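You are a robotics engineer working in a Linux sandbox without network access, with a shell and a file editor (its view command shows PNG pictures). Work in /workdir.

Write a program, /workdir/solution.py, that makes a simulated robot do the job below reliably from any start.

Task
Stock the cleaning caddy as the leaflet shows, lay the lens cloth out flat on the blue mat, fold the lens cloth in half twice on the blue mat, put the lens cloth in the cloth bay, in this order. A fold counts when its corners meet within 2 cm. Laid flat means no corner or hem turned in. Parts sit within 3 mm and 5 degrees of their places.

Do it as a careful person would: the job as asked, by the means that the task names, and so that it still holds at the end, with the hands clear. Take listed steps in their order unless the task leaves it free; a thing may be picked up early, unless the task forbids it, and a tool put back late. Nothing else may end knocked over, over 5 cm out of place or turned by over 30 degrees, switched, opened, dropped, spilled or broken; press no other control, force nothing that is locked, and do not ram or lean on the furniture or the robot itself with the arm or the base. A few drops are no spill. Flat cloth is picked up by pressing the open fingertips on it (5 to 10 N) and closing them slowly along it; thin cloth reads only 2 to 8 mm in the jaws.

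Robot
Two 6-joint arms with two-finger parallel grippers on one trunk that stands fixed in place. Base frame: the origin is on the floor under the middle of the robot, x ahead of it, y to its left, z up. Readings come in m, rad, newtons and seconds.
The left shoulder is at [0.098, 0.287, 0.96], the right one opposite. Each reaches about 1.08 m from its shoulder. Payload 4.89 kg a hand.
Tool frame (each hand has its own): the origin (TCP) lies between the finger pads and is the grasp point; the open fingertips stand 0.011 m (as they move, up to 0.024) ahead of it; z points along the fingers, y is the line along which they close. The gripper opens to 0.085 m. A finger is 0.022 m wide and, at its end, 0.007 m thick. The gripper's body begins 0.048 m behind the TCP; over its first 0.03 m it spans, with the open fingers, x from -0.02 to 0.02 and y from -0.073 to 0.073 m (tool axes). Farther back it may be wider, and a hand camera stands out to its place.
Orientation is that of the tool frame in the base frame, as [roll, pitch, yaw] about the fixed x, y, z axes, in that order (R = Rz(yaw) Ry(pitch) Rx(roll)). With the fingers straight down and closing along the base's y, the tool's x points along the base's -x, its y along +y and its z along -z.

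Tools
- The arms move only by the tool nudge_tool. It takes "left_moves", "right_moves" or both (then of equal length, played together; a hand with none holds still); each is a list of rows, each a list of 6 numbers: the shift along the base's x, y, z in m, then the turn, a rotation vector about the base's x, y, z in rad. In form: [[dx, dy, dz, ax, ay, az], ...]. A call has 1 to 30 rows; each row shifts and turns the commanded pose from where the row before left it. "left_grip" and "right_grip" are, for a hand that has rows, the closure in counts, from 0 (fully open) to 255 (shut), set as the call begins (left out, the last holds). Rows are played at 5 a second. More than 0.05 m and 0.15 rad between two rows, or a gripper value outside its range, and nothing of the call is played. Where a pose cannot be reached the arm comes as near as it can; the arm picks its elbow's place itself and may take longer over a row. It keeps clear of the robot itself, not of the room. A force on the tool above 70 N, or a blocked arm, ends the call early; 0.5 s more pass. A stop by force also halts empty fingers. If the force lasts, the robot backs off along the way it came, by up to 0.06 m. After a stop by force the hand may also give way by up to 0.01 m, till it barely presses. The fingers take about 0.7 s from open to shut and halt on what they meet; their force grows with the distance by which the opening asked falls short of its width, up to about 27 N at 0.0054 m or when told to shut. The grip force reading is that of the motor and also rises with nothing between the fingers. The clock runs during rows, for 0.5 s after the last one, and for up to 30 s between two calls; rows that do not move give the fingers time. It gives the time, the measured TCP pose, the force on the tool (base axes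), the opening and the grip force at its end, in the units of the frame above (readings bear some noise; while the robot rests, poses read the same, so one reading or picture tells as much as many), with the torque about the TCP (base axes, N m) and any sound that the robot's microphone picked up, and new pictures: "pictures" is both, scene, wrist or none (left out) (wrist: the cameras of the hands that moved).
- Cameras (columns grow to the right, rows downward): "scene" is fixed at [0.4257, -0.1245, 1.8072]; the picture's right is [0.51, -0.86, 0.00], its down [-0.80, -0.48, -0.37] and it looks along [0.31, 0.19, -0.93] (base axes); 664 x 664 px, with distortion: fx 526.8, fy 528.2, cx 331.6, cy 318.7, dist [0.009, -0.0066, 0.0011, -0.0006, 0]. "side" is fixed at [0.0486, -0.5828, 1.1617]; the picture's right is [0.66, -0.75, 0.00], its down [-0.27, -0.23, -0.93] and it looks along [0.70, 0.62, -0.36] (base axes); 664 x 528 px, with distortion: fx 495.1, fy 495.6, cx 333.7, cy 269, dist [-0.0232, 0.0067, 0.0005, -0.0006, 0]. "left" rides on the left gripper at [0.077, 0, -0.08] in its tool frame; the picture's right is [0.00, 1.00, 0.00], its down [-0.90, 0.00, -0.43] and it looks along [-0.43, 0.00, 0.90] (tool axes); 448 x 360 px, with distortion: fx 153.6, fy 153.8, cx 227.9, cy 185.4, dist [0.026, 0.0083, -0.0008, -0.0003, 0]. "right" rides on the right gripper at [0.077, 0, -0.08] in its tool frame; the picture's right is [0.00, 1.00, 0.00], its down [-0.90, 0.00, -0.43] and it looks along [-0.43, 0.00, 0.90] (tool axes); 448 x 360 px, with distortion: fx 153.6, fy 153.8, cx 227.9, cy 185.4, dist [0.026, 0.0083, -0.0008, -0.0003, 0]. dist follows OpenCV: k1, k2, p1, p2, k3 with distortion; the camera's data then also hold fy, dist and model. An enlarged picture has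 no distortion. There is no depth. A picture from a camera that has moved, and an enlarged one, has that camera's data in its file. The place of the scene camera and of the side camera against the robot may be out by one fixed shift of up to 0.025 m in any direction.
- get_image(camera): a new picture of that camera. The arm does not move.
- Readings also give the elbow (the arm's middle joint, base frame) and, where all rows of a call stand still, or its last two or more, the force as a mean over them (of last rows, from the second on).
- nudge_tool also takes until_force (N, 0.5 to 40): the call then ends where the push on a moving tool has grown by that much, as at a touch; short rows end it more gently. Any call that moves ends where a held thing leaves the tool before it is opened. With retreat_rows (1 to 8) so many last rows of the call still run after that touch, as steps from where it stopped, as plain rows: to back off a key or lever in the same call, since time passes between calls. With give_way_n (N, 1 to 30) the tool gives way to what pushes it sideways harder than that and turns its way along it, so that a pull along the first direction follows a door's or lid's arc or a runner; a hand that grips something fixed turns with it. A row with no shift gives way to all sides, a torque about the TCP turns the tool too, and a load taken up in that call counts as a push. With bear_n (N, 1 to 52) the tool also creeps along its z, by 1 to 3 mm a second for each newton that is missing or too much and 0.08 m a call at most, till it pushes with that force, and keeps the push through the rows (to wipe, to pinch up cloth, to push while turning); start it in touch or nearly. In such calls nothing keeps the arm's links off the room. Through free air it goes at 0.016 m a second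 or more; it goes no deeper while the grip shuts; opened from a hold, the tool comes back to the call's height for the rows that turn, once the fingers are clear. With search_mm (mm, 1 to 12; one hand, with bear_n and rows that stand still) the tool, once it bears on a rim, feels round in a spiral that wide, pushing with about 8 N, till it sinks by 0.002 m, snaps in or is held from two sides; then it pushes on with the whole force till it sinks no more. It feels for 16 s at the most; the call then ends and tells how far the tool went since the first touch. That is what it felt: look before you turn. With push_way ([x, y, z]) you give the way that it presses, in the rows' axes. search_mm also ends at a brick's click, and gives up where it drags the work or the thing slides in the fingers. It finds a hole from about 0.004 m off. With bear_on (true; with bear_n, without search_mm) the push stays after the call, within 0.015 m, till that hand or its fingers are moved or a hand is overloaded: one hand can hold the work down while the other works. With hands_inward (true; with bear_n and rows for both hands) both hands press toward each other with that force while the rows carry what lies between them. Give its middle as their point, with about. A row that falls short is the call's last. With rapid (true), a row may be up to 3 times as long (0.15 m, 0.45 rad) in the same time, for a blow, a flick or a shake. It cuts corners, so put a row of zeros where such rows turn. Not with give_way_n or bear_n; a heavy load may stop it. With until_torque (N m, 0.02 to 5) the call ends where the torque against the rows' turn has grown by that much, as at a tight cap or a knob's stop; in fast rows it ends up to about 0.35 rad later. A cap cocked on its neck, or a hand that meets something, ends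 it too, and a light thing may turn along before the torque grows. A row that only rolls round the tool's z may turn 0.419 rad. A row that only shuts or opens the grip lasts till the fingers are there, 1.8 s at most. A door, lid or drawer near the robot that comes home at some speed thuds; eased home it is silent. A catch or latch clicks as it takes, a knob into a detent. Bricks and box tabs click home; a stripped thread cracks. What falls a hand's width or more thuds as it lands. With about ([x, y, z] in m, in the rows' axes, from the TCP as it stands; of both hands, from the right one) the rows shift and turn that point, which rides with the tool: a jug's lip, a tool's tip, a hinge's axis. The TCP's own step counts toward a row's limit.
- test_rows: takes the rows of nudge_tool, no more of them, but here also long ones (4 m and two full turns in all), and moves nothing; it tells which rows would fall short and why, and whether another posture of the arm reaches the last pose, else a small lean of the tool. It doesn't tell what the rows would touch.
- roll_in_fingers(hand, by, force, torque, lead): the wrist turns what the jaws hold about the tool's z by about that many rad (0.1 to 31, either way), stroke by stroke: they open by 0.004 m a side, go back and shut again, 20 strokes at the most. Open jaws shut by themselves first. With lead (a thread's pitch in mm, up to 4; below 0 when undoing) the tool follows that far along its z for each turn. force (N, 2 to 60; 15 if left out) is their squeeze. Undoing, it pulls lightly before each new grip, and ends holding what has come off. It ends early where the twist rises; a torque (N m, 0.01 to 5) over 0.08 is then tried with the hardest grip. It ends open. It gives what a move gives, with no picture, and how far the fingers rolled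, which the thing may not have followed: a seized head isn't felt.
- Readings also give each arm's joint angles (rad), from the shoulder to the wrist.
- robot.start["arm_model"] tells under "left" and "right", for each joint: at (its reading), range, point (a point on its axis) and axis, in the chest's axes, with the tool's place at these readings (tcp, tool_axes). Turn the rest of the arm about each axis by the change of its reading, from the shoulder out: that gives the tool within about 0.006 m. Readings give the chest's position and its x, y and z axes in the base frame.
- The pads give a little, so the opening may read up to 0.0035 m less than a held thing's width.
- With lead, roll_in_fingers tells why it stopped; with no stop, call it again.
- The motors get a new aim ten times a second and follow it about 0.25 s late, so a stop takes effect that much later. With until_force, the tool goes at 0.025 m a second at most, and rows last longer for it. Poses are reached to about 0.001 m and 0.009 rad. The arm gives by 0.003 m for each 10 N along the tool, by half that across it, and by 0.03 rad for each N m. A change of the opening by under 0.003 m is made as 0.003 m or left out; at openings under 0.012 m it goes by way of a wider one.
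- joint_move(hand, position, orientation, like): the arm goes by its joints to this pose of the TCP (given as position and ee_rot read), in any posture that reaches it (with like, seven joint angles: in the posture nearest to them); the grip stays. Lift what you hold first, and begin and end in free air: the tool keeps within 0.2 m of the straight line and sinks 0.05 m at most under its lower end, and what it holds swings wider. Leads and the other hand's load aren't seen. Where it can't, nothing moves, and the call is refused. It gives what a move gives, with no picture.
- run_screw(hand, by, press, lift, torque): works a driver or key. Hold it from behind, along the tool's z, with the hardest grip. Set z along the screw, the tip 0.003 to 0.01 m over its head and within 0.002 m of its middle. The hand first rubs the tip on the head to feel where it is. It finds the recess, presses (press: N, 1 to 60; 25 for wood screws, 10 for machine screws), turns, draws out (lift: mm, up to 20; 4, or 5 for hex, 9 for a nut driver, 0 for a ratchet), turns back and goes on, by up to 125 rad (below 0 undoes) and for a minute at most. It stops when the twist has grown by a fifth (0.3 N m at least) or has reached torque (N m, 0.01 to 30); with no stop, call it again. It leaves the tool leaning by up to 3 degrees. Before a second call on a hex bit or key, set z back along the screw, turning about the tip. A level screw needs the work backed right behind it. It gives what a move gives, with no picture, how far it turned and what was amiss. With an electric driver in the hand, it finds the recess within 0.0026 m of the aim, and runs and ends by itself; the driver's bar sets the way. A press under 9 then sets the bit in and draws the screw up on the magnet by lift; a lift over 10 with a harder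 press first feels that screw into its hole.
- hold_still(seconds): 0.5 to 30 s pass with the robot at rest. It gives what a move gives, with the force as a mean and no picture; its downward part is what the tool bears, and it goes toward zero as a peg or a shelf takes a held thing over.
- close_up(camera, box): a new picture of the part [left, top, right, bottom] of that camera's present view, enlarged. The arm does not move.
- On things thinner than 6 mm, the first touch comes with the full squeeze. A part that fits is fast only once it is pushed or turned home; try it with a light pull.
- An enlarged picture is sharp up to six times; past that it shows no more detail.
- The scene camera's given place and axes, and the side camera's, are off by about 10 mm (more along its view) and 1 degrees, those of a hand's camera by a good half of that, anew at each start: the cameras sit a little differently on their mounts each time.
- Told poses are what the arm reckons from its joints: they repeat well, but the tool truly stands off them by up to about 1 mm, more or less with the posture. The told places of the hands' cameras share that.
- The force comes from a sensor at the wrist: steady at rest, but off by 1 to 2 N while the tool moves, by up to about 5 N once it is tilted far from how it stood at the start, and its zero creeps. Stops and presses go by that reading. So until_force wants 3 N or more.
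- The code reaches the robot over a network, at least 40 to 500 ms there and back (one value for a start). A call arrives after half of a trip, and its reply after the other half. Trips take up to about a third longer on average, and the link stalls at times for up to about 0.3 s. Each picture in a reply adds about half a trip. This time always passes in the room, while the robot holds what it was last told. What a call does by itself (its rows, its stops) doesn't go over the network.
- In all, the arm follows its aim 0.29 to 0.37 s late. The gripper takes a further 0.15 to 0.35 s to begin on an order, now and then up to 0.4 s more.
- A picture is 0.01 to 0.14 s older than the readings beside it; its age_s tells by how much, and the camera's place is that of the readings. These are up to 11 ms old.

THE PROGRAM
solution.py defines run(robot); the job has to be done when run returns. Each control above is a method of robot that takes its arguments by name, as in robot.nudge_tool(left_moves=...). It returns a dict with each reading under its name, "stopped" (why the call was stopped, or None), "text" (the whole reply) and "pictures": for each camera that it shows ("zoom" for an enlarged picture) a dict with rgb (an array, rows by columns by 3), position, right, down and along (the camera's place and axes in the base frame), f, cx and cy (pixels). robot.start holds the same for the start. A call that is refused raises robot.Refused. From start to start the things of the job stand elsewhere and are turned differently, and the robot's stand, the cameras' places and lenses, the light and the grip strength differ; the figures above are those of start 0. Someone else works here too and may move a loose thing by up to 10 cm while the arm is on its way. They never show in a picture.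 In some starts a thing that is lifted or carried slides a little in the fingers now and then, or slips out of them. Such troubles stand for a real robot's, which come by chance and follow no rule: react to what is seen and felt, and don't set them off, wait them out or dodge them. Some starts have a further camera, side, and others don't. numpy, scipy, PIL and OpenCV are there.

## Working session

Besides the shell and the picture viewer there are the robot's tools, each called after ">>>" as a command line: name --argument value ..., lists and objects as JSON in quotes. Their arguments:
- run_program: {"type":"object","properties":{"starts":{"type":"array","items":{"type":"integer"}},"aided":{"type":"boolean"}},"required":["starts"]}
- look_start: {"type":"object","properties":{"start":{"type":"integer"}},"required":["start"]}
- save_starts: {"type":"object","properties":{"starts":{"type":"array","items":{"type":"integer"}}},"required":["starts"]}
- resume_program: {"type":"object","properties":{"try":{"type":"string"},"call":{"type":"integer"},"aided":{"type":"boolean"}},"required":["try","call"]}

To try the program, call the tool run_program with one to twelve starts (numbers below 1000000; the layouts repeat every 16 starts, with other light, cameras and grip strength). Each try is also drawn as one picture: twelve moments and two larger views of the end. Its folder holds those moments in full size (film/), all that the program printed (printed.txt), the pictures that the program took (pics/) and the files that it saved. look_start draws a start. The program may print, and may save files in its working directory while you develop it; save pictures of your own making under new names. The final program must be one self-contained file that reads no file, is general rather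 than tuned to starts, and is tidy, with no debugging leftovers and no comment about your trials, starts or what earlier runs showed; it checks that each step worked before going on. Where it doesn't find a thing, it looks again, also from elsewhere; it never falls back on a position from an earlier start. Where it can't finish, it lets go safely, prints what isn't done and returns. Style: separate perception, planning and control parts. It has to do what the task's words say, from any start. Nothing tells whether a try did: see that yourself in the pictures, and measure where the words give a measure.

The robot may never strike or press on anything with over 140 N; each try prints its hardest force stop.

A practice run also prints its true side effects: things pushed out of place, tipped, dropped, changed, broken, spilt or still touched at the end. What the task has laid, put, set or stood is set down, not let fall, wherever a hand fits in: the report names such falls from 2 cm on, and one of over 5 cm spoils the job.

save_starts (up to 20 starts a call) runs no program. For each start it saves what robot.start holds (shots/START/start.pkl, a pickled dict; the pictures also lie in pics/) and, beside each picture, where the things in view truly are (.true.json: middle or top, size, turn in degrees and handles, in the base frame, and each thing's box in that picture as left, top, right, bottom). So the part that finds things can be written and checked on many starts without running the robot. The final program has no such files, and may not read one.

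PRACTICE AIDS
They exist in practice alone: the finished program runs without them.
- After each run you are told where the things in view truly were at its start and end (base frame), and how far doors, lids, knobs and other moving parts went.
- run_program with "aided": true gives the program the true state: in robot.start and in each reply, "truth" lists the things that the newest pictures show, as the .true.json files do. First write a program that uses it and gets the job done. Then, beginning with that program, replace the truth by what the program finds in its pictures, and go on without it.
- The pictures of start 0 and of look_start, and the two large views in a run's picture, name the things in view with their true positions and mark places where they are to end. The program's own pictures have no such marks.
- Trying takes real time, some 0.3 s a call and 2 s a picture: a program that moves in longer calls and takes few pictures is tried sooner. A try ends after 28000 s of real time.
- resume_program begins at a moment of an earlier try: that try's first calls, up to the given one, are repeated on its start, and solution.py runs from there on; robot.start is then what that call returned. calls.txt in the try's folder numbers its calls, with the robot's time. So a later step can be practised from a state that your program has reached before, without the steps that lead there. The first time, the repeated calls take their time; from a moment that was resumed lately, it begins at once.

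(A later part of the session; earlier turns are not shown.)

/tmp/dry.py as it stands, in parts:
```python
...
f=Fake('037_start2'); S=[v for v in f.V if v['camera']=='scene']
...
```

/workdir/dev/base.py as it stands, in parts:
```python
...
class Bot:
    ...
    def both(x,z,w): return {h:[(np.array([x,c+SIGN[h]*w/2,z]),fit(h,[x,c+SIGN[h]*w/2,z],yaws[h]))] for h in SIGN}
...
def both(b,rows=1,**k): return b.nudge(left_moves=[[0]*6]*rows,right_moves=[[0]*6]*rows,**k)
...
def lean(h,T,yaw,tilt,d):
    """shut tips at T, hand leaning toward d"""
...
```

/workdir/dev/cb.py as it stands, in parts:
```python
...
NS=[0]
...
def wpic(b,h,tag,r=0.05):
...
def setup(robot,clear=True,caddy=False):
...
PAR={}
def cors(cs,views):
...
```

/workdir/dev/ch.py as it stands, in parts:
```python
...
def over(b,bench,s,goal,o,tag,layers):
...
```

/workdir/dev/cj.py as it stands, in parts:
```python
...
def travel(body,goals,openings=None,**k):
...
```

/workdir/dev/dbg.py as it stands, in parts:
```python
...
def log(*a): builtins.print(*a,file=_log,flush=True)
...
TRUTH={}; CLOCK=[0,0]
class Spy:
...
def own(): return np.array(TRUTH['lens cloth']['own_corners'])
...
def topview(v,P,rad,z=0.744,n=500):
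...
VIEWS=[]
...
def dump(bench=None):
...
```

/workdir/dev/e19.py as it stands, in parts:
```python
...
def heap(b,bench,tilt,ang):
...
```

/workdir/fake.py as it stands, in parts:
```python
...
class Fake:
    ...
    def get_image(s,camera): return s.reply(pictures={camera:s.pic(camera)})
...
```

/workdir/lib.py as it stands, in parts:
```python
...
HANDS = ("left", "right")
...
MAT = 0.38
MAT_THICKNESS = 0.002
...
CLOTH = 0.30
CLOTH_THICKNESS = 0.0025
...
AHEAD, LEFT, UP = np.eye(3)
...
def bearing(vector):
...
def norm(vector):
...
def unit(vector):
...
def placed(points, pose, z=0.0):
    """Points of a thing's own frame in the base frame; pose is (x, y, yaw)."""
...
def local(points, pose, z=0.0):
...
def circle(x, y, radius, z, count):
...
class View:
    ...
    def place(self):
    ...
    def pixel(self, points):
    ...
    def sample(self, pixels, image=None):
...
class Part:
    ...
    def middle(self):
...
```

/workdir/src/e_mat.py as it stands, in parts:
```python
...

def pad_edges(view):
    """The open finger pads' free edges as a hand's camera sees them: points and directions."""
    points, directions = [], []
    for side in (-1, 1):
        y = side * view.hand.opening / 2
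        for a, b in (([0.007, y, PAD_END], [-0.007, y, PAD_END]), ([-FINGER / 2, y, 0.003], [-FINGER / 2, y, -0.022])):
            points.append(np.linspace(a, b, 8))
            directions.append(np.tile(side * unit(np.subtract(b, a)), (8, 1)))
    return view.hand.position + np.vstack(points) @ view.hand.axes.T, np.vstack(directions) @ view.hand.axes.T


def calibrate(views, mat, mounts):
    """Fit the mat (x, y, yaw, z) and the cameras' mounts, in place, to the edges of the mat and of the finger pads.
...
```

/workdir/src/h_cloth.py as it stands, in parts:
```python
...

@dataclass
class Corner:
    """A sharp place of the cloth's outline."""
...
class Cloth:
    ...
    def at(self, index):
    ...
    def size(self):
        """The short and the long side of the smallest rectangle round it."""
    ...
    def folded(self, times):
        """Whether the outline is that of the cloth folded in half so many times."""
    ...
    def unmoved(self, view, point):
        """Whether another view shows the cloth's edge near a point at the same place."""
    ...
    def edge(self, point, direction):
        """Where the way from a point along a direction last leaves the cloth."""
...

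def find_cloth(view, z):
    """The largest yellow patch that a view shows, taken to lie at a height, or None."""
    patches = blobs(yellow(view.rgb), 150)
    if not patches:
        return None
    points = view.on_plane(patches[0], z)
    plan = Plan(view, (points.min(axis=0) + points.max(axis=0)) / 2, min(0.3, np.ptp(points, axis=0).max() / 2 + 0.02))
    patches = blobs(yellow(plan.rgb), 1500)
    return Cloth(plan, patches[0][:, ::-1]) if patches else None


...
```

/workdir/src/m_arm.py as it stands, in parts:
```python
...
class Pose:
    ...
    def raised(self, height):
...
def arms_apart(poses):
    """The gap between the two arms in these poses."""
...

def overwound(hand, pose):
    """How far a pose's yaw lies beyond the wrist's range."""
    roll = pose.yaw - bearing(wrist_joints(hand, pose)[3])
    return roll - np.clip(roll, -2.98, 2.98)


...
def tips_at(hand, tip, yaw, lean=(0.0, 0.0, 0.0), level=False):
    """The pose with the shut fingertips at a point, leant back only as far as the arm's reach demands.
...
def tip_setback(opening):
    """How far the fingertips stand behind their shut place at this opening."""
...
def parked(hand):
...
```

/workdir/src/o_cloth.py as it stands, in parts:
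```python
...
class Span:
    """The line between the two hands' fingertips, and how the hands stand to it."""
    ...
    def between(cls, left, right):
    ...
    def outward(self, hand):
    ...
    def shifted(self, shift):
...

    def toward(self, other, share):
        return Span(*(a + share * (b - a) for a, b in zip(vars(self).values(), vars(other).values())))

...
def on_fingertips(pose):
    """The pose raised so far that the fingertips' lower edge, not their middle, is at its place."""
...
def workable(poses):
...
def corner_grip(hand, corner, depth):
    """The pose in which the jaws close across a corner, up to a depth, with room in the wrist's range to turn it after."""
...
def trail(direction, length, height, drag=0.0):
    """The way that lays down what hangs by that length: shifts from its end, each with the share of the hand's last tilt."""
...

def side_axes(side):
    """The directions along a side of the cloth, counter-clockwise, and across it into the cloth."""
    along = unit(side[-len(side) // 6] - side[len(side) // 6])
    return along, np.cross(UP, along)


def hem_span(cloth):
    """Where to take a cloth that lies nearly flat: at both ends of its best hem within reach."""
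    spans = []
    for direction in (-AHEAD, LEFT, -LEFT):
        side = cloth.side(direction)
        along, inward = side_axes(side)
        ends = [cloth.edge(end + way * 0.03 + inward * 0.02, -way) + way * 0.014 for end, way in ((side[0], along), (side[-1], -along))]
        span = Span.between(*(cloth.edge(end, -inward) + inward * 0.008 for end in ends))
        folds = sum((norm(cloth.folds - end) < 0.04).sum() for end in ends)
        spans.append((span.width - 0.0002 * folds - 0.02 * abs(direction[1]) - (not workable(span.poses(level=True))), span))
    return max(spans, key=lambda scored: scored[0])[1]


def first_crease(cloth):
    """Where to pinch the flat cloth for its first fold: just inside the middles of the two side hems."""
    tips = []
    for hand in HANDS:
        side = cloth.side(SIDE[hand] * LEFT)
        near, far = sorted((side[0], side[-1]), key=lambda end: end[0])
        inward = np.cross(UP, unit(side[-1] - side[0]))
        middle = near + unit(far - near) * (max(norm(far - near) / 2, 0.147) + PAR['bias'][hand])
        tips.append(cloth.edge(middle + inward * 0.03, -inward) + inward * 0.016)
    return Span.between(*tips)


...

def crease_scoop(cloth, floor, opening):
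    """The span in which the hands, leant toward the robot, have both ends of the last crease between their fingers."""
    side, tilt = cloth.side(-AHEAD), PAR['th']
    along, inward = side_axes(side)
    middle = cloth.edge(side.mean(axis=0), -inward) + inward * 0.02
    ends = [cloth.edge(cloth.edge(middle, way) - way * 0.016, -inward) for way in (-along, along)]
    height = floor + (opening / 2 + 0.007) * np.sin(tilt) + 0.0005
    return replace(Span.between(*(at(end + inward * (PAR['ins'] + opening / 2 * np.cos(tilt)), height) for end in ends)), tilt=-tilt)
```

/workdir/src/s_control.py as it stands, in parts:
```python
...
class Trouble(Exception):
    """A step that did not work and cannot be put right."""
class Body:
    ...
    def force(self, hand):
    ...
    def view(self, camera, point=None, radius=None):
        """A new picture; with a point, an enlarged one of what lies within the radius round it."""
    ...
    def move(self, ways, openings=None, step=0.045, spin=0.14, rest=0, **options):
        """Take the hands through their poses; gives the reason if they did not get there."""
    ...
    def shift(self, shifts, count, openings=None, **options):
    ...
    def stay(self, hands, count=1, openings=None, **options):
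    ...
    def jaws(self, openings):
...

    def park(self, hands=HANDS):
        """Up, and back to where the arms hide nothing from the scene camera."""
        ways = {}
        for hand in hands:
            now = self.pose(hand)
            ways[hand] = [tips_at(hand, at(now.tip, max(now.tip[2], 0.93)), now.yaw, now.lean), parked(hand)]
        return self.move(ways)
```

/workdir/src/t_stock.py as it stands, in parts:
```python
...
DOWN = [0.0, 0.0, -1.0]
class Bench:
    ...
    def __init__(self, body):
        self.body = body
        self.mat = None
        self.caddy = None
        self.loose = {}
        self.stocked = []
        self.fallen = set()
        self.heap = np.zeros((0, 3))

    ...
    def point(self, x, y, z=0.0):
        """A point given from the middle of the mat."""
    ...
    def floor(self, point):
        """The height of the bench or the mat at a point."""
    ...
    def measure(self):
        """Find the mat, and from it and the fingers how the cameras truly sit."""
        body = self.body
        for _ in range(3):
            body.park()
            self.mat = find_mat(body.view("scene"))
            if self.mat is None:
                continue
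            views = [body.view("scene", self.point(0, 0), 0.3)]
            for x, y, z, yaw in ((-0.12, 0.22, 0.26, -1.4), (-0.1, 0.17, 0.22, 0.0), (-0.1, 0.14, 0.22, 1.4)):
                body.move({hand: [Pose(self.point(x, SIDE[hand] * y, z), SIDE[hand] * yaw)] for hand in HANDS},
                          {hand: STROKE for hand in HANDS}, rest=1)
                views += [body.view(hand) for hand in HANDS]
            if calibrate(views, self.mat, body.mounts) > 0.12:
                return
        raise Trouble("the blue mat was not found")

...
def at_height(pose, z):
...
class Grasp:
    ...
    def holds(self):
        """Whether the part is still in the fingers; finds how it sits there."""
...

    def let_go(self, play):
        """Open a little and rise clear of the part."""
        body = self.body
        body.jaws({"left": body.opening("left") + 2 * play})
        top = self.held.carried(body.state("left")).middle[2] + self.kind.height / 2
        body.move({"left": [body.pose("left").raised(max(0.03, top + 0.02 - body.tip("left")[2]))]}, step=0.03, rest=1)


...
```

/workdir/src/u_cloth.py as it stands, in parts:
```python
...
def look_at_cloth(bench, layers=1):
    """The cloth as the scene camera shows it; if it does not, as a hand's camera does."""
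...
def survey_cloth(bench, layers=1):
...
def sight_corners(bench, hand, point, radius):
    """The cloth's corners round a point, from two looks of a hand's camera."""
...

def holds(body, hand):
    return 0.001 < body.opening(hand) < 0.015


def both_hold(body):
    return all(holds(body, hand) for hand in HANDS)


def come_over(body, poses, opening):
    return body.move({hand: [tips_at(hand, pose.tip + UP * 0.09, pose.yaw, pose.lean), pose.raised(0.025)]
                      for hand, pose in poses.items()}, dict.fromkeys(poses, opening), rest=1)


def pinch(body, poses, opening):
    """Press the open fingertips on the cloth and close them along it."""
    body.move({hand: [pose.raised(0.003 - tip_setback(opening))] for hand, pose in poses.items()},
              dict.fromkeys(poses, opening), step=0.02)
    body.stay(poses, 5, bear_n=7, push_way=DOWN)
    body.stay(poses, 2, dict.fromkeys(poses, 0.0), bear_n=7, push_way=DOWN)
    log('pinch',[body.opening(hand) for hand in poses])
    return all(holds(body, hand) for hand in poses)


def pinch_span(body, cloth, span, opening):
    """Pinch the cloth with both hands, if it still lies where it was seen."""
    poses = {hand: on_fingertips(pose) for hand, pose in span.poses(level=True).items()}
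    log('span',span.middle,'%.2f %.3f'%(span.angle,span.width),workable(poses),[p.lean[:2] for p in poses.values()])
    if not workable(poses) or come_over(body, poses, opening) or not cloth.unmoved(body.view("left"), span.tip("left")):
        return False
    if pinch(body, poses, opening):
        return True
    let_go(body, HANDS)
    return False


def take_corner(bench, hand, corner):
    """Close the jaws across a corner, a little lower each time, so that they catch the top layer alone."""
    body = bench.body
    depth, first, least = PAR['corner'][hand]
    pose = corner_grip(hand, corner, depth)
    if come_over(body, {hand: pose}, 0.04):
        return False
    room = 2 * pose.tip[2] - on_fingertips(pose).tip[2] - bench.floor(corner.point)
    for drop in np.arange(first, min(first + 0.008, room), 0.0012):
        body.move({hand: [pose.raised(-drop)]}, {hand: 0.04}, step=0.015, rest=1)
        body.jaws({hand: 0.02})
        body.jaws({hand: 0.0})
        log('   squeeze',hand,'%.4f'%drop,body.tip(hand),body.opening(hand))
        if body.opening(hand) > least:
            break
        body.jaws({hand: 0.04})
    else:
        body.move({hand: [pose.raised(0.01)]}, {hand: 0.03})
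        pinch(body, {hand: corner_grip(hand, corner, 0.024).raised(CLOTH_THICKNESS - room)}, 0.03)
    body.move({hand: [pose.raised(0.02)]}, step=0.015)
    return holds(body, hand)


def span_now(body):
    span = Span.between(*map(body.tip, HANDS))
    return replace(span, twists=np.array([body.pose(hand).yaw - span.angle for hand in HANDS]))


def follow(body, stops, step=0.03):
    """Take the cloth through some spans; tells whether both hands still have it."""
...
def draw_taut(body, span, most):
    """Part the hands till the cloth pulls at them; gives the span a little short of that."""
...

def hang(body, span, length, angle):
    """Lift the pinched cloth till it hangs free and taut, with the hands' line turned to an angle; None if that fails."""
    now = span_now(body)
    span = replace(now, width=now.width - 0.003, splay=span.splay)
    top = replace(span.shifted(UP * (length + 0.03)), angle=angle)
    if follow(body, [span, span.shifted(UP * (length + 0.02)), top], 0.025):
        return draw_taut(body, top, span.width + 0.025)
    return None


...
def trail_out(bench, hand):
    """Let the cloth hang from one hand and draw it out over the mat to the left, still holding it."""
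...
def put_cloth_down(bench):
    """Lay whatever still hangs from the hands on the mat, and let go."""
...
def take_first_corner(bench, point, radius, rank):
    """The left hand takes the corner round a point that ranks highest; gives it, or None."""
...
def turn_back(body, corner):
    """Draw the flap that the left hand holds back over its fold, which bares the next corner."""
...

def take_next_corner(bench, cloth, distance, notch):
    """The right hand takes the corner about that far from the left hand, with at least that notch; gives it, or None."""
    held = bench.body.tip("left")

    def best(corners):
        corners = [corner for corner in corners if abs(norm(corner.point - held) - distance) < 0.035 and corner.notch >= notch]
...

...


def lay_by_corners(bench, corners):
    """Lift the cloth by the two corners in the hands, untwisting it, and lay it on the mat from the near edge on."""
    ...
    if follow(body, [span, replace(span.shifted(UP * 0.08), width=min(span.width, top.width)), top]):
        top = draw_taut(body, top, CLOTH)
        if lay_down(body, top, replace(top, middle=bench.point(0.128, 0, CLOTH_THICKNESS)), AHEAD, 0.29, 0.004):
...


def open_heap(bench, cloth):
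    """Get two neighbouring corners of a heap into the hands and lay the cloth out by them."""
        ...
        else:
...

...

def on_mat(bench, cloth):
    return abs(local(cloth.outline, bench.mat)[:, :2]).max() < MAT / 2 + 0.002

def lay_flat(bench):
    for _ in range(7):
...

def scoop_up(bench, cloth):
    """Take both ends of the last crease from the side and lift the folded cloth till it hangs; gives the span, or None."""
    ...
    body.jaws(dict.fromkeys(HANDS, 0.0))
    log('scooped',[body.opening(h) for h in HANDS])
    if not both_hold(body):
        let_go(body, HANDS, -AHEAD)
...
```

```bash
cd /workdir && cp -r src src_c11 && python3 - <<'E'
import re
def sub(f,a,b,n=1):
    s=open(f).read(); assert a in s,(f,a); open(f,'w').write(s.replace(a,b,n))
def cut(f,a,b,new=''):
    s=open(f).read(); i=s.index(a); j=s.index(b,i) if b else len(s); open(f,'w').write(s[:i]+new+s[j:])
# perception
sub('src/e_mat.py','def pad_edges(view):','''def find_bench_edge(view, mat):
    """The bench's near edge, as its x from the middle of the mat."""
    steps = np.arange(-0.32, -MAT / 2 - 0.008, 0.0005)
    points = np.stack(np.meshgrid(steps, np.linspace(-0.3, 0.3, 61), [-MAT_THICKNESS], indexing="ij"), axis=-1)[:, :, 0]
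    light = np.median(view.sample(view.pixel(placed(points, mat, mat[3]))).mean(axis=-1), axis=1)
    return steps[3 + abs(light[6:] - light[:-6]).argmax()]


def pad_edges(view):''')
sub('src/t_stock.py','''            if calibrate(views, self.mat, body.mounts) > 0.12:
''','''            if calibrate(views, self.mat, body.mounts) > 0.12:
                self.edge = find_bench_edge(views[0], self.mat); log('edge',self.edge)
''')
sub('src/t_stock.py','''        self.mat = None
        self.caddy''','''        self.mat = None
        self.edge = None
        self.caddy''')
sub('src/h_cloth.py','''def find_cloth(view, z):''','''    def corner_near(self, guess, way, outward):
        """Where the edges that face `way` and `outward` meet, at the corner nearest to a guess."""
        near = self.outline[np.argsort(norm(self.outline - guess))[:70]]
        tip = near[(near @ (way + outward)).argmax()]
        beside = self.edge(tip - way * 0.025 - outward * 0.03, outward)
        return self.edge(beside - outward * 0.02, way) + outward * 0.02

    def ends(self, direction):
        """The two corners of the side that faces a direction, counter-clockwise."""
        side = self.side(direction)
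        along, inward = side_axes(side)
        return [self.corner_near(side[0], -inward, -along), self.corner_near(side[-1], -inward, along)]


def find_cloth(view, z):''')
sub('src/h_cloth.py','''.max()


    def corner_near''','''.max()

    def corner_near''')
sub('src/h_cloth.py','''@dataclass
class Corner:''','''def side_axes(side):
    """The directions along a side of the cloth, counter-clockwise, and across it into the cloth."""
    along = unit(side[-len(side) // 6] - side[len(side) // 6])
    return along, np.cross(UP, along)


@dataclass
class Corner:''')
cut('src/o_cloth.py','def side_axes(side):','def hem_span')
cut('src/o_cloth.py','def first_crease(cloth):','def crease_scoop')
sub('src/o_cloth.py','''    def toward(self, other, share):
        return Span''','''    def at_height(self, z):
        return replace(self, middle=at(self.middle, z))

    def inset(self, aside, ahead):
        """The span with its tips moved toward each other and ahead; each is one length, or the left's and the right's."""
        tips = [self.tip(hand) - self.outward(hand) * a + self.ahead * b
                for hand, a, b in zip(HANDS, np.broadcast_to(aside, 2), np.broadcast_to(ahead, 2))]
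        return replace(Span.between(*tips), twists=self.twists, tilt=self.tilt, splay=self.splay)

    def toward(self, other, share):
        return Span''')
sub('src/o_cloth.py','''def crease_scoop(cloth, floor, opening):''','''def arch(start, end, shape):
    """Spans on the way from one to another, each given as its share of the way and its height over the end."""
    return [start.toward(end, share).at_height(end.middle[2] + height) for share, height in shape]


def crease_scoop(cloth, floor, opening):''')
sub('src/o_cloth.py','''    ends = [cloth.edge(cloth.edge(middle, way) - way * 0.016, -inward) for way in (-along, along)]''',
'''    ends = [cloth.edge(cloth.edge(middle, way) - way * aside, -inward) for way, aside in zip((-along, along), PAR['aside3'])]''')
sub('src/m_arm.py','''def overwound(hand, pose):''','''def order_of_going(starts, goals):
    """Which hands go at a time, so that the arms keep clear of each other on the way to their goals."""
    def merit(order):
        poses, gaps = dict(starts), [0.01]
        for hands in order:
            gaps += [arms_apart({**poses, **{hand: starts[hand].toward(goals[hand], share) for hand in hands}})
                     for share in np.linspace(0.05, 0.95, 19)]
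            poses.update({hand: goals[hand] for hand in hands})
        return min(gaps) - 0.001 * len(order)

    singly = [(hand,) for hand in goals]
    return max([tuple(goals)], singly, singly[::-1], key=merit) if False else max(([tuple(goals)], singly, singly[::-1]), key=merit)


def overwound(hand, pose):'''.replace("max([tuple(goals)], singly, singly[::-1], key=merit) if False else ",""))
cut('src/s_control.py','    def park(self, hands=HANDS):',None,'''    def travel(self, goals, openings=None):
        """Take the hands straight to their goals, one after the other if they would meet."""
        for hands in order_of_going({hand: self.pose(hand) for hand in HANDS}, goals):
            stopped = self.move({hand: [goals[hand]] for hand in hands}, openings and {hand: openings[hand] for hand in hands})
            if stopped:
                return stopped
        return None

    def park(self, hands=HANDS):
        """Up, and back to where the arms hide nothing from the scene camera."""
        low = {hand: self.pose(hand) for hand in hands if self.tip(hand)[2] < 0.9}
        if low:
            self.move({hand: [tips_at(hand, at(now.tip, 0.92), now.yaw, now.lean)] for hand, now in low.items()})
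        return self.travel({hand: parked(hand) for hand in hands})
''')
E
python3 - <<'E'
s=open('/workdir/src/u_cloth.py').read()
def cut(a,b,new=''):
    global s
    i=s.index(a); j=s.index(b,i) if b else len(s); s=s[:i]+new+s[j:]
cut('def holds(body, hand):','def take_corner(','''def holds(body, hand):
    return 0.0007 < body.opening(hand) < 0.015


def both_hold(body):
    return all(holds(body, hand) for hand in HANDS)


def come_over(body, poses, opening, height=0.025):
    """Bring the open hands to a height over their poses; gives the reason if they did not get there."""
    return (body.travel({hand: tips_at(hand, pose.tip + UP * 0.09, pose.yaw, pose.lean) for hand, pose in poses.items()},
                        dict.fromkeys(poses, opening))
            or body.move({hand: [pose.raised(height)] for hand, pose in poses.items()}, rest=1))


def pinch(body, poses, opening):
    """Press the open fingertips on the cloth and close them along it."""
    body.move({hand: [pose.raised(0.004 - tip_setback(opening))] for hand, pose in poses.items()},
              dict.fromkeys(poses, opening), step=0.02, until_force=10)
    body.stay(poses, 4, bear_n=7, push_way=DOWN)
    body.stay(poses, 2, dict.fromkeys(poses, 0.0), bear_n=7, push_way=DOWN)
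    return lift_pinch(body, poses)


def lift_pinch(body, hands):
    """Raise the shut hands a little; unless each has cloth, they let go again."""
    body.shift(dict.fromkeys(hands, UP * 0.02), 2)
    plog(body,hands)
    if all(body.opening(hand) > 0.0012 for hand in hands):
        return True
    let_go(body, hands)
    return False


def pinch_span(body, cloth, span, opening):
    """Pinch the cloth with both hands, if it still lies where it was seen."""
    poses = {hand: on_fingertips(pose) for hand, pose in span.poses(level=True).items()}
    log('span',span.middle,'%.2f %.3f'%(span.angle,span.width),workable(poses),[p.lean[:2] for p in poses.values()])
    return (workable(poses) and not come_over(body, poses, opening) and cloth.unmoved(body.view("left"), span.tip("left"))
            and pinch(body, poses, opening))


def pinch_tip(bench, hand, tip, inward, depth):
    """Pinch a tip of the cloth with the jaws across it, that far inside it."""
    corner = Corner(at(tip, bench.floor(tip) + CLOTH_THICKNESS), bearing(inward), np.pi / 2, 0.0, 1, np.zeros(3))
    poses = {hand: corner_grip(hand, corner, depth)}
    return corner if not come_over(bench.body, poses, 0.035, 0.035) and pinch(bench.body, poses, 0.035) else None


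''')
cut('def take_corner(','def span_now','''def take_corner(bench, hand, corner, deeper=0.0):
    """Close the jaws across a corner, a little lower each time, so that they catch the top layer alone."""
    body = bench.body
    depth, first, least = PAR['corner'][hand]
    pose = corner_grip(hand, corner, depth + deeper)
    if come_over(body, {hand: pose}, 0.04):
        return False
    room = 2 * pose.tip[2] - on_fingertips(pose).tip[2] - bench.floor(corner.point)
    for drop in np.arange(first, min(first + 0.008, room), 0.0012):
        body.move({hand: [pose.raised(-drop)]}, {hand: 0.04}, step=0.015, rest=1)
        body.jaws({hand: 0.02})
        body.jaws({hand: 0.0})
        log('   squeeze',hand,'%.4f'%drop,body.tip(hand),body.opening(hand))
        if body.opening(hand) > least:
            return lift_pinch(body, [hand])
        body.jaws({hand: 0.04})
    body.move({hand: [pose.raised(0.01)]}, {hand: 0.03})
    return pinch(body, {hand: corner_grip(hand, corner, 0.024).raised(CLOTH_THICKNESS - room)}, 0.03)


''')
cut('def hang(body','def let_go','''def hang(body, span, middle, angle):
    """Lift the pinched cloth till it hangs free and bring it over a place; gives the span there, or None."""
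    now = span_now(body)
    span = replace(span, middle=now.middle, angle=now.angle, width=now.width + 0.003)
    lifted = replace(span, tilt=0.0).at_height(middle[2])
    top = replace(lifted, middle=middle, angle=angle)
    if not follow(body, [span, lifted, top]):
        return None
    body.stay(HANDS, 3)
    return top


def lower(body, span, height):
    """Bring the fingertips to a height over the span."""
    body.move({hand: [on_fingertips(pose).raised(height)] for hand, pose in span.poses().items()}, step=0.01, rest=1)


def lay_down(body, top, end, direction, length, height, drag=0.0):
    """From where the cloth hangs, draw it over the mat to the span's end place."""
    way = [replace(end.shifted(shift), tilt=share * end.tilt) for shift, share in trail(direction, length, height, drag)]
    if not both_hold(body) or not follow(body, [top, *way[:-1]]):
        return False
    lower(body, end, height)
    return True


def drop_hem(body, opening):
    """Open both hands and rise straight."""
    body.stay(HANDS, 3, dict.fromkeys(HANDS, opening))
    body.shift(dict.fromkeys(HANDS, UP * 0.04), 3)


''')
cut('def take_next_corner','def lay_by_corners','''def take_next_corner(bench, cloth, deeper):
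    """The right hand takes the corner that the flap in the left hand has bared; gives it, or None."""
    held = bench.body.tip("left")

    def best(corners):
        corners = [corner for corner in corners if abs(norm(corner.point - held) - 0.22) < 0.035 and corner.notch >= 0.45]
        return max(corners, key=lambda corner: min(corner.notch, 1) - corner.angle - 10 * abs(norm(corner.point - held) - 0.22), default=None)

    cors([cloth.corner(index) for index in cloth.tips],None)
    rough = best(map(cloth.corner, cloth.tips))
    corner = rough and (best(sight_corners(bench, "right", rough.point, 0.07)) or best(sight_corners(bench, "right", rough.point, 0.1)))
    return corner if corner and take_corner(bench, "right", corner, deeper) else None


''')
s=s.replace('top = draw_taut(body, top, CLOTH)','top = draw_taut(body, top, 0.282)')
cut('def open_heap','def on_mat','''def open_by_flap(bench, cloth):
    """Open a heap that has a corner turned over on its top: by that corner and the one that it hides."""
    body = bench.body
    first = take_first_corner(bench, cloth.middle, 0.19, lambda corner: min(corner.notch, 1) + 50 * corner.point[2])
    if first and first.turned and norm(first.unfolded) < 0.2:
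        turn_back(body, first)
        for deeper in (0.0, 0.005):
            second = holds(body, "left") and take_next_corner(bench, look_at_cloth(bench), deeper)
            if second and both_hold(body):
                return lay_by_corners(bench, (first, second))
            body.park(["right"])


def far_tip(cloth, point):
    """The tip of the cloth that lies farthest from a point, and the way from it into the cloth."""
    index = norm(cloth.outline - point).argmax()
    return cloth.at(index), unit(unit(cloth.at(index - 15) - cloth.at(index)) + unit(cloth.at(index + 15) - cloth.at(index)))


def open_by_diagonal(bench, cloth):
    """Open any heap. What hangs lowest from a hand is a corner; from a corner, it is the opposite one.

    Hung by these two and laid down, the cloth is a triangle, and the top layer at its apex is a corner next to both.
    """
    body = bench.body
    tip, inward = far_tip(cloth, bench.point(0.2, 0.0))
    for _ in range(3):
        if not pinch_tip(bench, "left", tip, inward, 0.026):
            return
        trail_out(bench, "left")
        cloth = look_at_cloth(bench); shot(bench,cloth)
        tip, inward = far_tip(cloth, body.tip("left"))
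        log('tail',tip,norm(tip - body.tip("left")))
        if not holds(body, "left") or norm(tip - body.tip("left")) > 0.37:
            break
        let_go(body, ["left"], LEFT)
    if not holds(body, "left") or not pinch_tip(bench, "right", tip, inward, 0.026):
        return
    span = span_now(body)
    top = replace(span, middle=bench.point(0.05, 0.03, 0.26), angle=np.pi / 2, width=min(span.width, 0.37))
    if not (follow(body, [span, replace(span.shifted(UP * 0.1), width=top.width), top])
            and lay_down(body, top, replace(top, middle=bench.point(-0.16, 0.03, CLOTH_THICKNESS)), -AHEAD, 0.21, 0.006, 0.02)):
        return
    let_go(body, ["right"])
    body.park(["right"])
    cloth = look_at_cloth(bench); shot(bench,cloth)
    apex, inward = far_tip(cloth, bench.point(-1.0, 0.03))
    second = pinch_tip(bench, "right", apex, inward, 0.04)
    if second and both_hold(body):
        lay_by_corners(bench, (replace(second, inward=-np.pi / 2), second))


def lay_again(bench, cloth):
    """Take a cloth that lies nearly flat by one hem and lay it anew, from the far edge on."""
    body, span = bench.body, hem_span(cloth)
    top = pinch_span(body, cloth, span, 0.045) and hang(body, span, bench.point(0.15, 0, 0.3), np.pi / 2)
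    if top and lay_down(body, top, replace(top, middle=bench.point(-0.135, 0, CLOTH_THICKNESS)), -AHEAD, 0.266, 0.015):
        drop_hem(body, 0.06)


''')
cut('def lay_flat','def scoop_up','''def lay_flat(bench, fresh):
    """Lay the cloth flat on the mat; `fresh` if it has not been handled yet."""
    for _ in range(9):
        cloth = survey_cloth(bench)
        if cloth.flat and on_mat(bench, cloth) and not PAR.pop('again',0):
            return cloth
        if cloth.spread > 0.7:
            lay_again(bench, cloth)
        elif fresh:
            open_by_flap(bench, cloth)
        else:
            open_by_diagonal(bench, cloth)
        fresh = fresh and look_at_cloth(bench).spread < cloth.spread + 0.03 and not holds(bench.body, "left") and False
        put_cloth_down(bench)
    raise Trouble("the lens cloth does not lie flat")


# ---------------------------------------------------------------- the job: folding the cloth and putting it away

def sight_hem(bench, guess):
    """The ends of the hem that trails behind the hands, each from its hand's camera, as a span; `guess` is one."""
    ends = []
    for hand in HANDS:
        cloth = find_cloth(bench.body.view(hand, guess.tip(hand), 0.09), guess.middle[2])
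        end = cloth and cloth.corner_near(guess.tip(hand), -guess.ahead, guess.outward(hand))
        ends.append(end if cloth and norm(end - guess.tip(hand)) < 0.06 else guess.tip(hand))
        T=own(); j=norm(T-ends[-1]).argmin(); log('   seen',hand,'ABCD'[j],'landed',np.round((T[j]-guess.tip(hand))*1000),'err',np.round((ends[-1]-T[j])*1000))
    return Span.between(*ends)


def fold_once(bench, cloth):
    """Hang the cloth by its near hem, lay its lower half on the mat and bring the hem back over it.

    That way the pinched hem is not turned over. The strip ends with its crease to the left and its near end a
    little over the bench's edge.
    """
    body, span = bench.body, Span.between(*cloth.ends(-AHEAD)).inset(0.012, 0.0115)
    start = bench.point(bench.edge + PAR['x1'], np.clip(-bench.mat[1], -0.1, 0.1) - 0.055, 2 * CLOTH_THICKNESS)
    top = pinch_span(body, cloth, span, 0.045) and hang(body, span, start - LEFT * 0.02 + UP * 0.296, np.pi + bench.mat[2])
    if not top:
        return
    way = [replace(top, middle=start + top.ahead * ahead + UP * up)
           for ahead, up in ((-0.01, 0.266), (0, 0.236), (0.18, 0.0775), (0.15, 0.1))]
    if not follow(body, [top, *way], 0.025):
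        return
    body.stay(HANDS, 1)
    hem = sight_hem(bench, replace(top, middle=start - top.ahead * 0.022 - UP * CLOTH_THICKNESS, width=top.width + 0.024))
    end = hem.inset(0.012, PAR['reach1']).at_height(start[2])
    end = replace(end, twists=top.twists, width=top.width + np.clip(end.width - top.width, -0.005, 0.004)).shifted(AHEAD*PAR['dx1'])
    if follow(body, [way[-1], *arch(way[-1], end, ((0.4, 0.085), (0.86, 0.02+PAR['h1'])))], 0.025):
        lower(body, end, PAR['h1'])
        drop_hem(body, 0.06)


def take_overhang(bench, cloth, span):
    """Take both layers by their faces where they stand over the bench's edge, with a finger from below."""
    body, opening = bench.body, 0.04
    finger = opening / 2 * (span.ahead * np.cos(span.tilt) - UP * np.sin(span.tilt))
    level = span.shifted(finger + span.ahead * PAR['dx2'])
    under = level.shifted(-UP * 0.018)
    before = under.shifted(-span.ahead * 0.045).poses()
    if come_over(body, before, opening, 0.04) or not cloth.unmoved(body.view("left"), span.tip("left") + span.ahead * 0.07):
        return None
    if body.move({hand: [before[hand], under.poses()[hand], level.poses()[hand]] for hand in HANDS}, step=0.015, rest=1):
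        return None
    log('   under',[body.force(h) for h in HANDS]); wpic(body,'right','f2o')
    body.jaws(dict.fromkeys(HANDS, opening / 2))
    body.jaws(dict.fromkeys(HANDS, 0.0))
    return level.shifted(UP * 0.02) if lift_pinch(body, HANDS) else None


def fold_again(bench, cloth):
    """Take the strip's near end and lay it over on the far end."""
    body, near, far = bench.body, cloth.ends(-AHEAD), cloth.ends(AHEAD)[::-1]
    x, y, _ = local(near, bench.mat).T
    overhang, aside = bench.edge - x, np.array(PAR['aside2'])
    T=own(); o=np.argsort(T[:,0]); log('   overhang',overhang,'near err',np.round((near[1]-T[o[:2]])*1000).tolist(),'far err',np.round((far[1]-T[o[2:]])*1000).tolist())
    span = Span.between(*(bench.point(bench.edge, along, PAR['z2']) for along in y)).inset(aside, 0.0)
    span = overhang.min() > 0.003 and take_overhang(bench, cloth, replace(span, tilt=-PAR['th2']))
    if not span:
        return
    wpic(body,'right','f2R')
    end = Span.between(*far).at_height(bench.mat[3] + 4 * CLOTH_THICKNESS).inset(aside, -overhang - PAR['reach2'])
    width = span.width + np.clip(end.width - span.width, -0.004, 0.003)
    end = replace(end.shifted(end.outward("right") * (end.width - width) / 2), width=width, tilt=PAR['t2'])
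    top=PAR['top2']
    if follow(body, [span, *arch(span, end, ((0.12, 0.06), (0.3, 0.85*top), (0.5, top), (0.7, 0.85*top), (0.93, 0.02+PAR['h2'])))], 0.025):
        lower(body, end, PAR['h2']); plog(body,HANDS)
        drop_hem(body, PAR['rel2'])


def fold_twice(bench):
    """Lay the cloth flat and fold it. A fold that did not get going is tried again; after a bad one it is laid flat anew."""
    for attempt in range(3):
        cloth = lay_flat(bench, attempt == 0 and not PAR.get('skip'))
        for _ in range(4):
            if cloth.flat:
                fold_once(bench, cloth)
            elif cloth.folded(1):
                fold_again(bench, cloth)
            else:
                break
            put_cloth_down(bench)
            cloth = survey_cloth(bench, 2)
        if cloth.folded(2) and on_mat(bench, cloth):
            return cloth
    raise Trouble("the lens cloth is not folded twice")


''')
s=s.replace('''        fresh = fresh and look_at_cloth(bench).spread < cloth.spread + 0.03 and not holds(bench.body, "left") and False
''','''        fresh = False
''')
s=s.replace("    log('scooped',[body.opening(h) for h in HANDS])\n","    plog(body,HANDS); wpic(body,'right','f3R')\n")
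open('/workdir/src/u_cloth.py','w').write(s)
E
cat > dev/ck.py <<'E'
def gaps(tag):
    T=own(); f=lambda v:'(%3.0f %3.0f %3.0f)'%tuple(v*1000); D=norm(T[:,None]-T)
    if D.max()>0.2: log('GAP %-4s'%tag,'D-A',f(T[3]-T[0]),'C-B',f(T[2]-T[1]))
    else: log('GAP %-4s'%tag,'rel B: C',f(T[2]-T[1]),'D',f(T[3]-T[1]),'A',f(T[0]-T[1]),'zB %.0f'%(T[1,2]*1000-742),'max xy %.0f xyz %.0f'%(norm((T[:,None]-T)[...,:2]).max()*1000,D.max()*1000))
def plog(b,hands):
    b.robot.get_image(camera=list(hands)[-1]); T=own()
    log('PINCH',[b.opening(h) for h in hands],*['ABCD'[j]+h[0]+str(np.round((T[j]-b.tip(h))*1000).astype(int)) for h in hands for j in range(4) if norm(T[j]-b.tip(h))<0.06])
def shot(bench,c):
    v=VIEWS[-1][2]; T=own(); NS[0]+=1
    tag='r1' if c.spread>0.7 else 'f1' if c.folded(1) else 'f2' if c.size[1]<0.21 else 'x'
    log('[%d %.0f]'%(CLOCK[1],CLOCK[0]),tag,'spread %.3f'%c.spread,'open',TRUTH['lens cloth'].get('lies_open'),'chords',np.array([norm(s[0]-s[-1]) for s in c.sides]).round(3),'size',c.size.round(3),'folds',len(c.folds),'flat',c.flat)
    if tag!='x': gaps(tag)
    M=c.middle; r=0.24 if tag in('r1','x') else 0.18 if tag=='f1' else 0.11; im=topview(v,M,r).copy()
    for j,k in enumerate(T): cv2.circle(im,(int((M[1]+r-k[1])*250/r),int((M[0]+r-k[0])*250/r)),4,((255,0,0),(0,160,0),(0,0,0),(255,0,255))[j],1)
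    cv2.imwrite('t%d%s.png'%(NS[0],tag),im[:,:,::-1])
BASE=dict(corner={'left':(0.019,0.003,0.0016),'right':(0.012,0.006,0.0012)},x1=0.138,reach1=(0.008,0.019),dx1=0.0,h1=0.015,
  aside2=(0.015,0.015),z2=0.0,dx2=-0.002,th2=1.0,reach2=0.004,t2=0.3,top2=0.112,h2=0.006,rel2=0.05,
  th=0.8,ins=0.02,w3=0.035,end3=0.055,t3=0.3,aside3=(0.016,0.034),drag3=0.0,h3=0.014,rel3=0.028)
def transfer(bench,c,o):
    PAR.update(o); b=bench.body; top=scoop_up(bench,c)
    if top:
        b.view('right'); gaps('hang')
        end=replace(top,middle=bench.point(-0.1,local(top.middle,bench.mat)[1],CLOTH_THICKNESS),angle=np.pi/2,tilt=-PAR['t3'])
        if lay_down(b,top,end,-AHEAD,0.13,PAR['h3'],PAR['drag3']): let_go(b,HANDS,opening=PAR['rel3'])
    put_cloth_down(bench); return survey_cloth(bench,3)
E
cat > dev/e32.py <<'E'
T0={}; TA=dict(drag3=0.025); TB=dict(drag3=0.025,t3=0.7,ins=0.012); TC=dict(drag3=0.0,t3=0.7,ins=0.03,w3=0.04)
VAR={1:({},[T0,TA]),17:(dict(x1=0.134),[TA,T0]),33:(dict(h2=0.012),[TB,TC]),49:(dict(rel2=0.03,t2=0.0),[TC,TB]),
     14:(dict(x1=0.141,reach2=0.008),[TA,TB]),30:(dict(t2=0.6),[T0,TC]),46:(dict(h1=0.011,reach1=(0.004,0.015)),[TB,T0]),2:({},[TA,TC]),18:(dict(h2=0.012,rel2=0.07),[TC,TA]),
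     62:(dict(skip=1),[]),12:(dict(skip=1),[]),11:(dict(skip=1),[])}
def run(robot):
    b,bench,n=setup(robot); PAR.update(BASE); o,ts=VAR[n]; PAR.update(o); log(VAR[n])
    try:
        bench.measure()
        def limit(v):
            if CLOCK[0]>340: raise Trouble('time')
        Spy.limit=staticmethod(limit)
        c=fold_twice(bench)
        for o in ts:
            if c.size[1]<0.21: c=transfer(bench,c,o)
    except Trouble as e: log('TROUBLE',e)
    finally: dump(bench)
E
./build.sh dev/dbg.py dev/cb.py dev/ck.py dev/e32.py; cat /tmp/dry.py; sed -n '/^def corner_grip/,/^def trail/p' src/o_cloth.py >/dev/null
```

```text
import sys,os; sys.path.insert(0,'/workdir'); os.chdir('/tmp/dry_start1')
from fake import *
exec(open('/workdir/solution.py').read())
f=Fake('037_start2'); S=[v for v in f.V if v['camera']=='scene']
b=Body(Spy(f)); bench=Bench(b); bench.mat=pickle.load(open('/workdir/runs/037_start2/views.pkl','rb'))['mat']
def getc(v): f.cur=v; return find_cloth(b.view('scene',bench.point(0,0),0.2),0.745)
cs=[(v,getc(v)) for v in S if v['truth'].get('lens cloth') and v['call']>40]
def show(tag):
    print(tag,f.t); 
    for p,R_ in f.trace: print('  ',np.round(p['left'],3),np.round(p['right'],3),np.round(R_['right'][:,2],2))
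    f.trace.clear()
v,c=[(v,c) for v,c in cs if c and c.spread>0.9][1]; f.cur=v; F1(b,bench,c,dict(O1,**R1)); f.trace.clear()
v,c=[(v,c) for v,c in cs if c and c.size[0]<0.18 and c.size[1]>0.26][-1]; f.cur=v; F2(b,bench,c,FB); show('FB'); bench.mat[0]+=0.09; F2(b,bench,c,FA); show('FA'); bench.mat[0]-=0.09
v,c=[(v,c) for v,c in cs if c and c.size[1]<0.2][1]; f.cur=v
for o in (TS,TR,TC): F3(b,bench,c,o); show(o['mode'])
```

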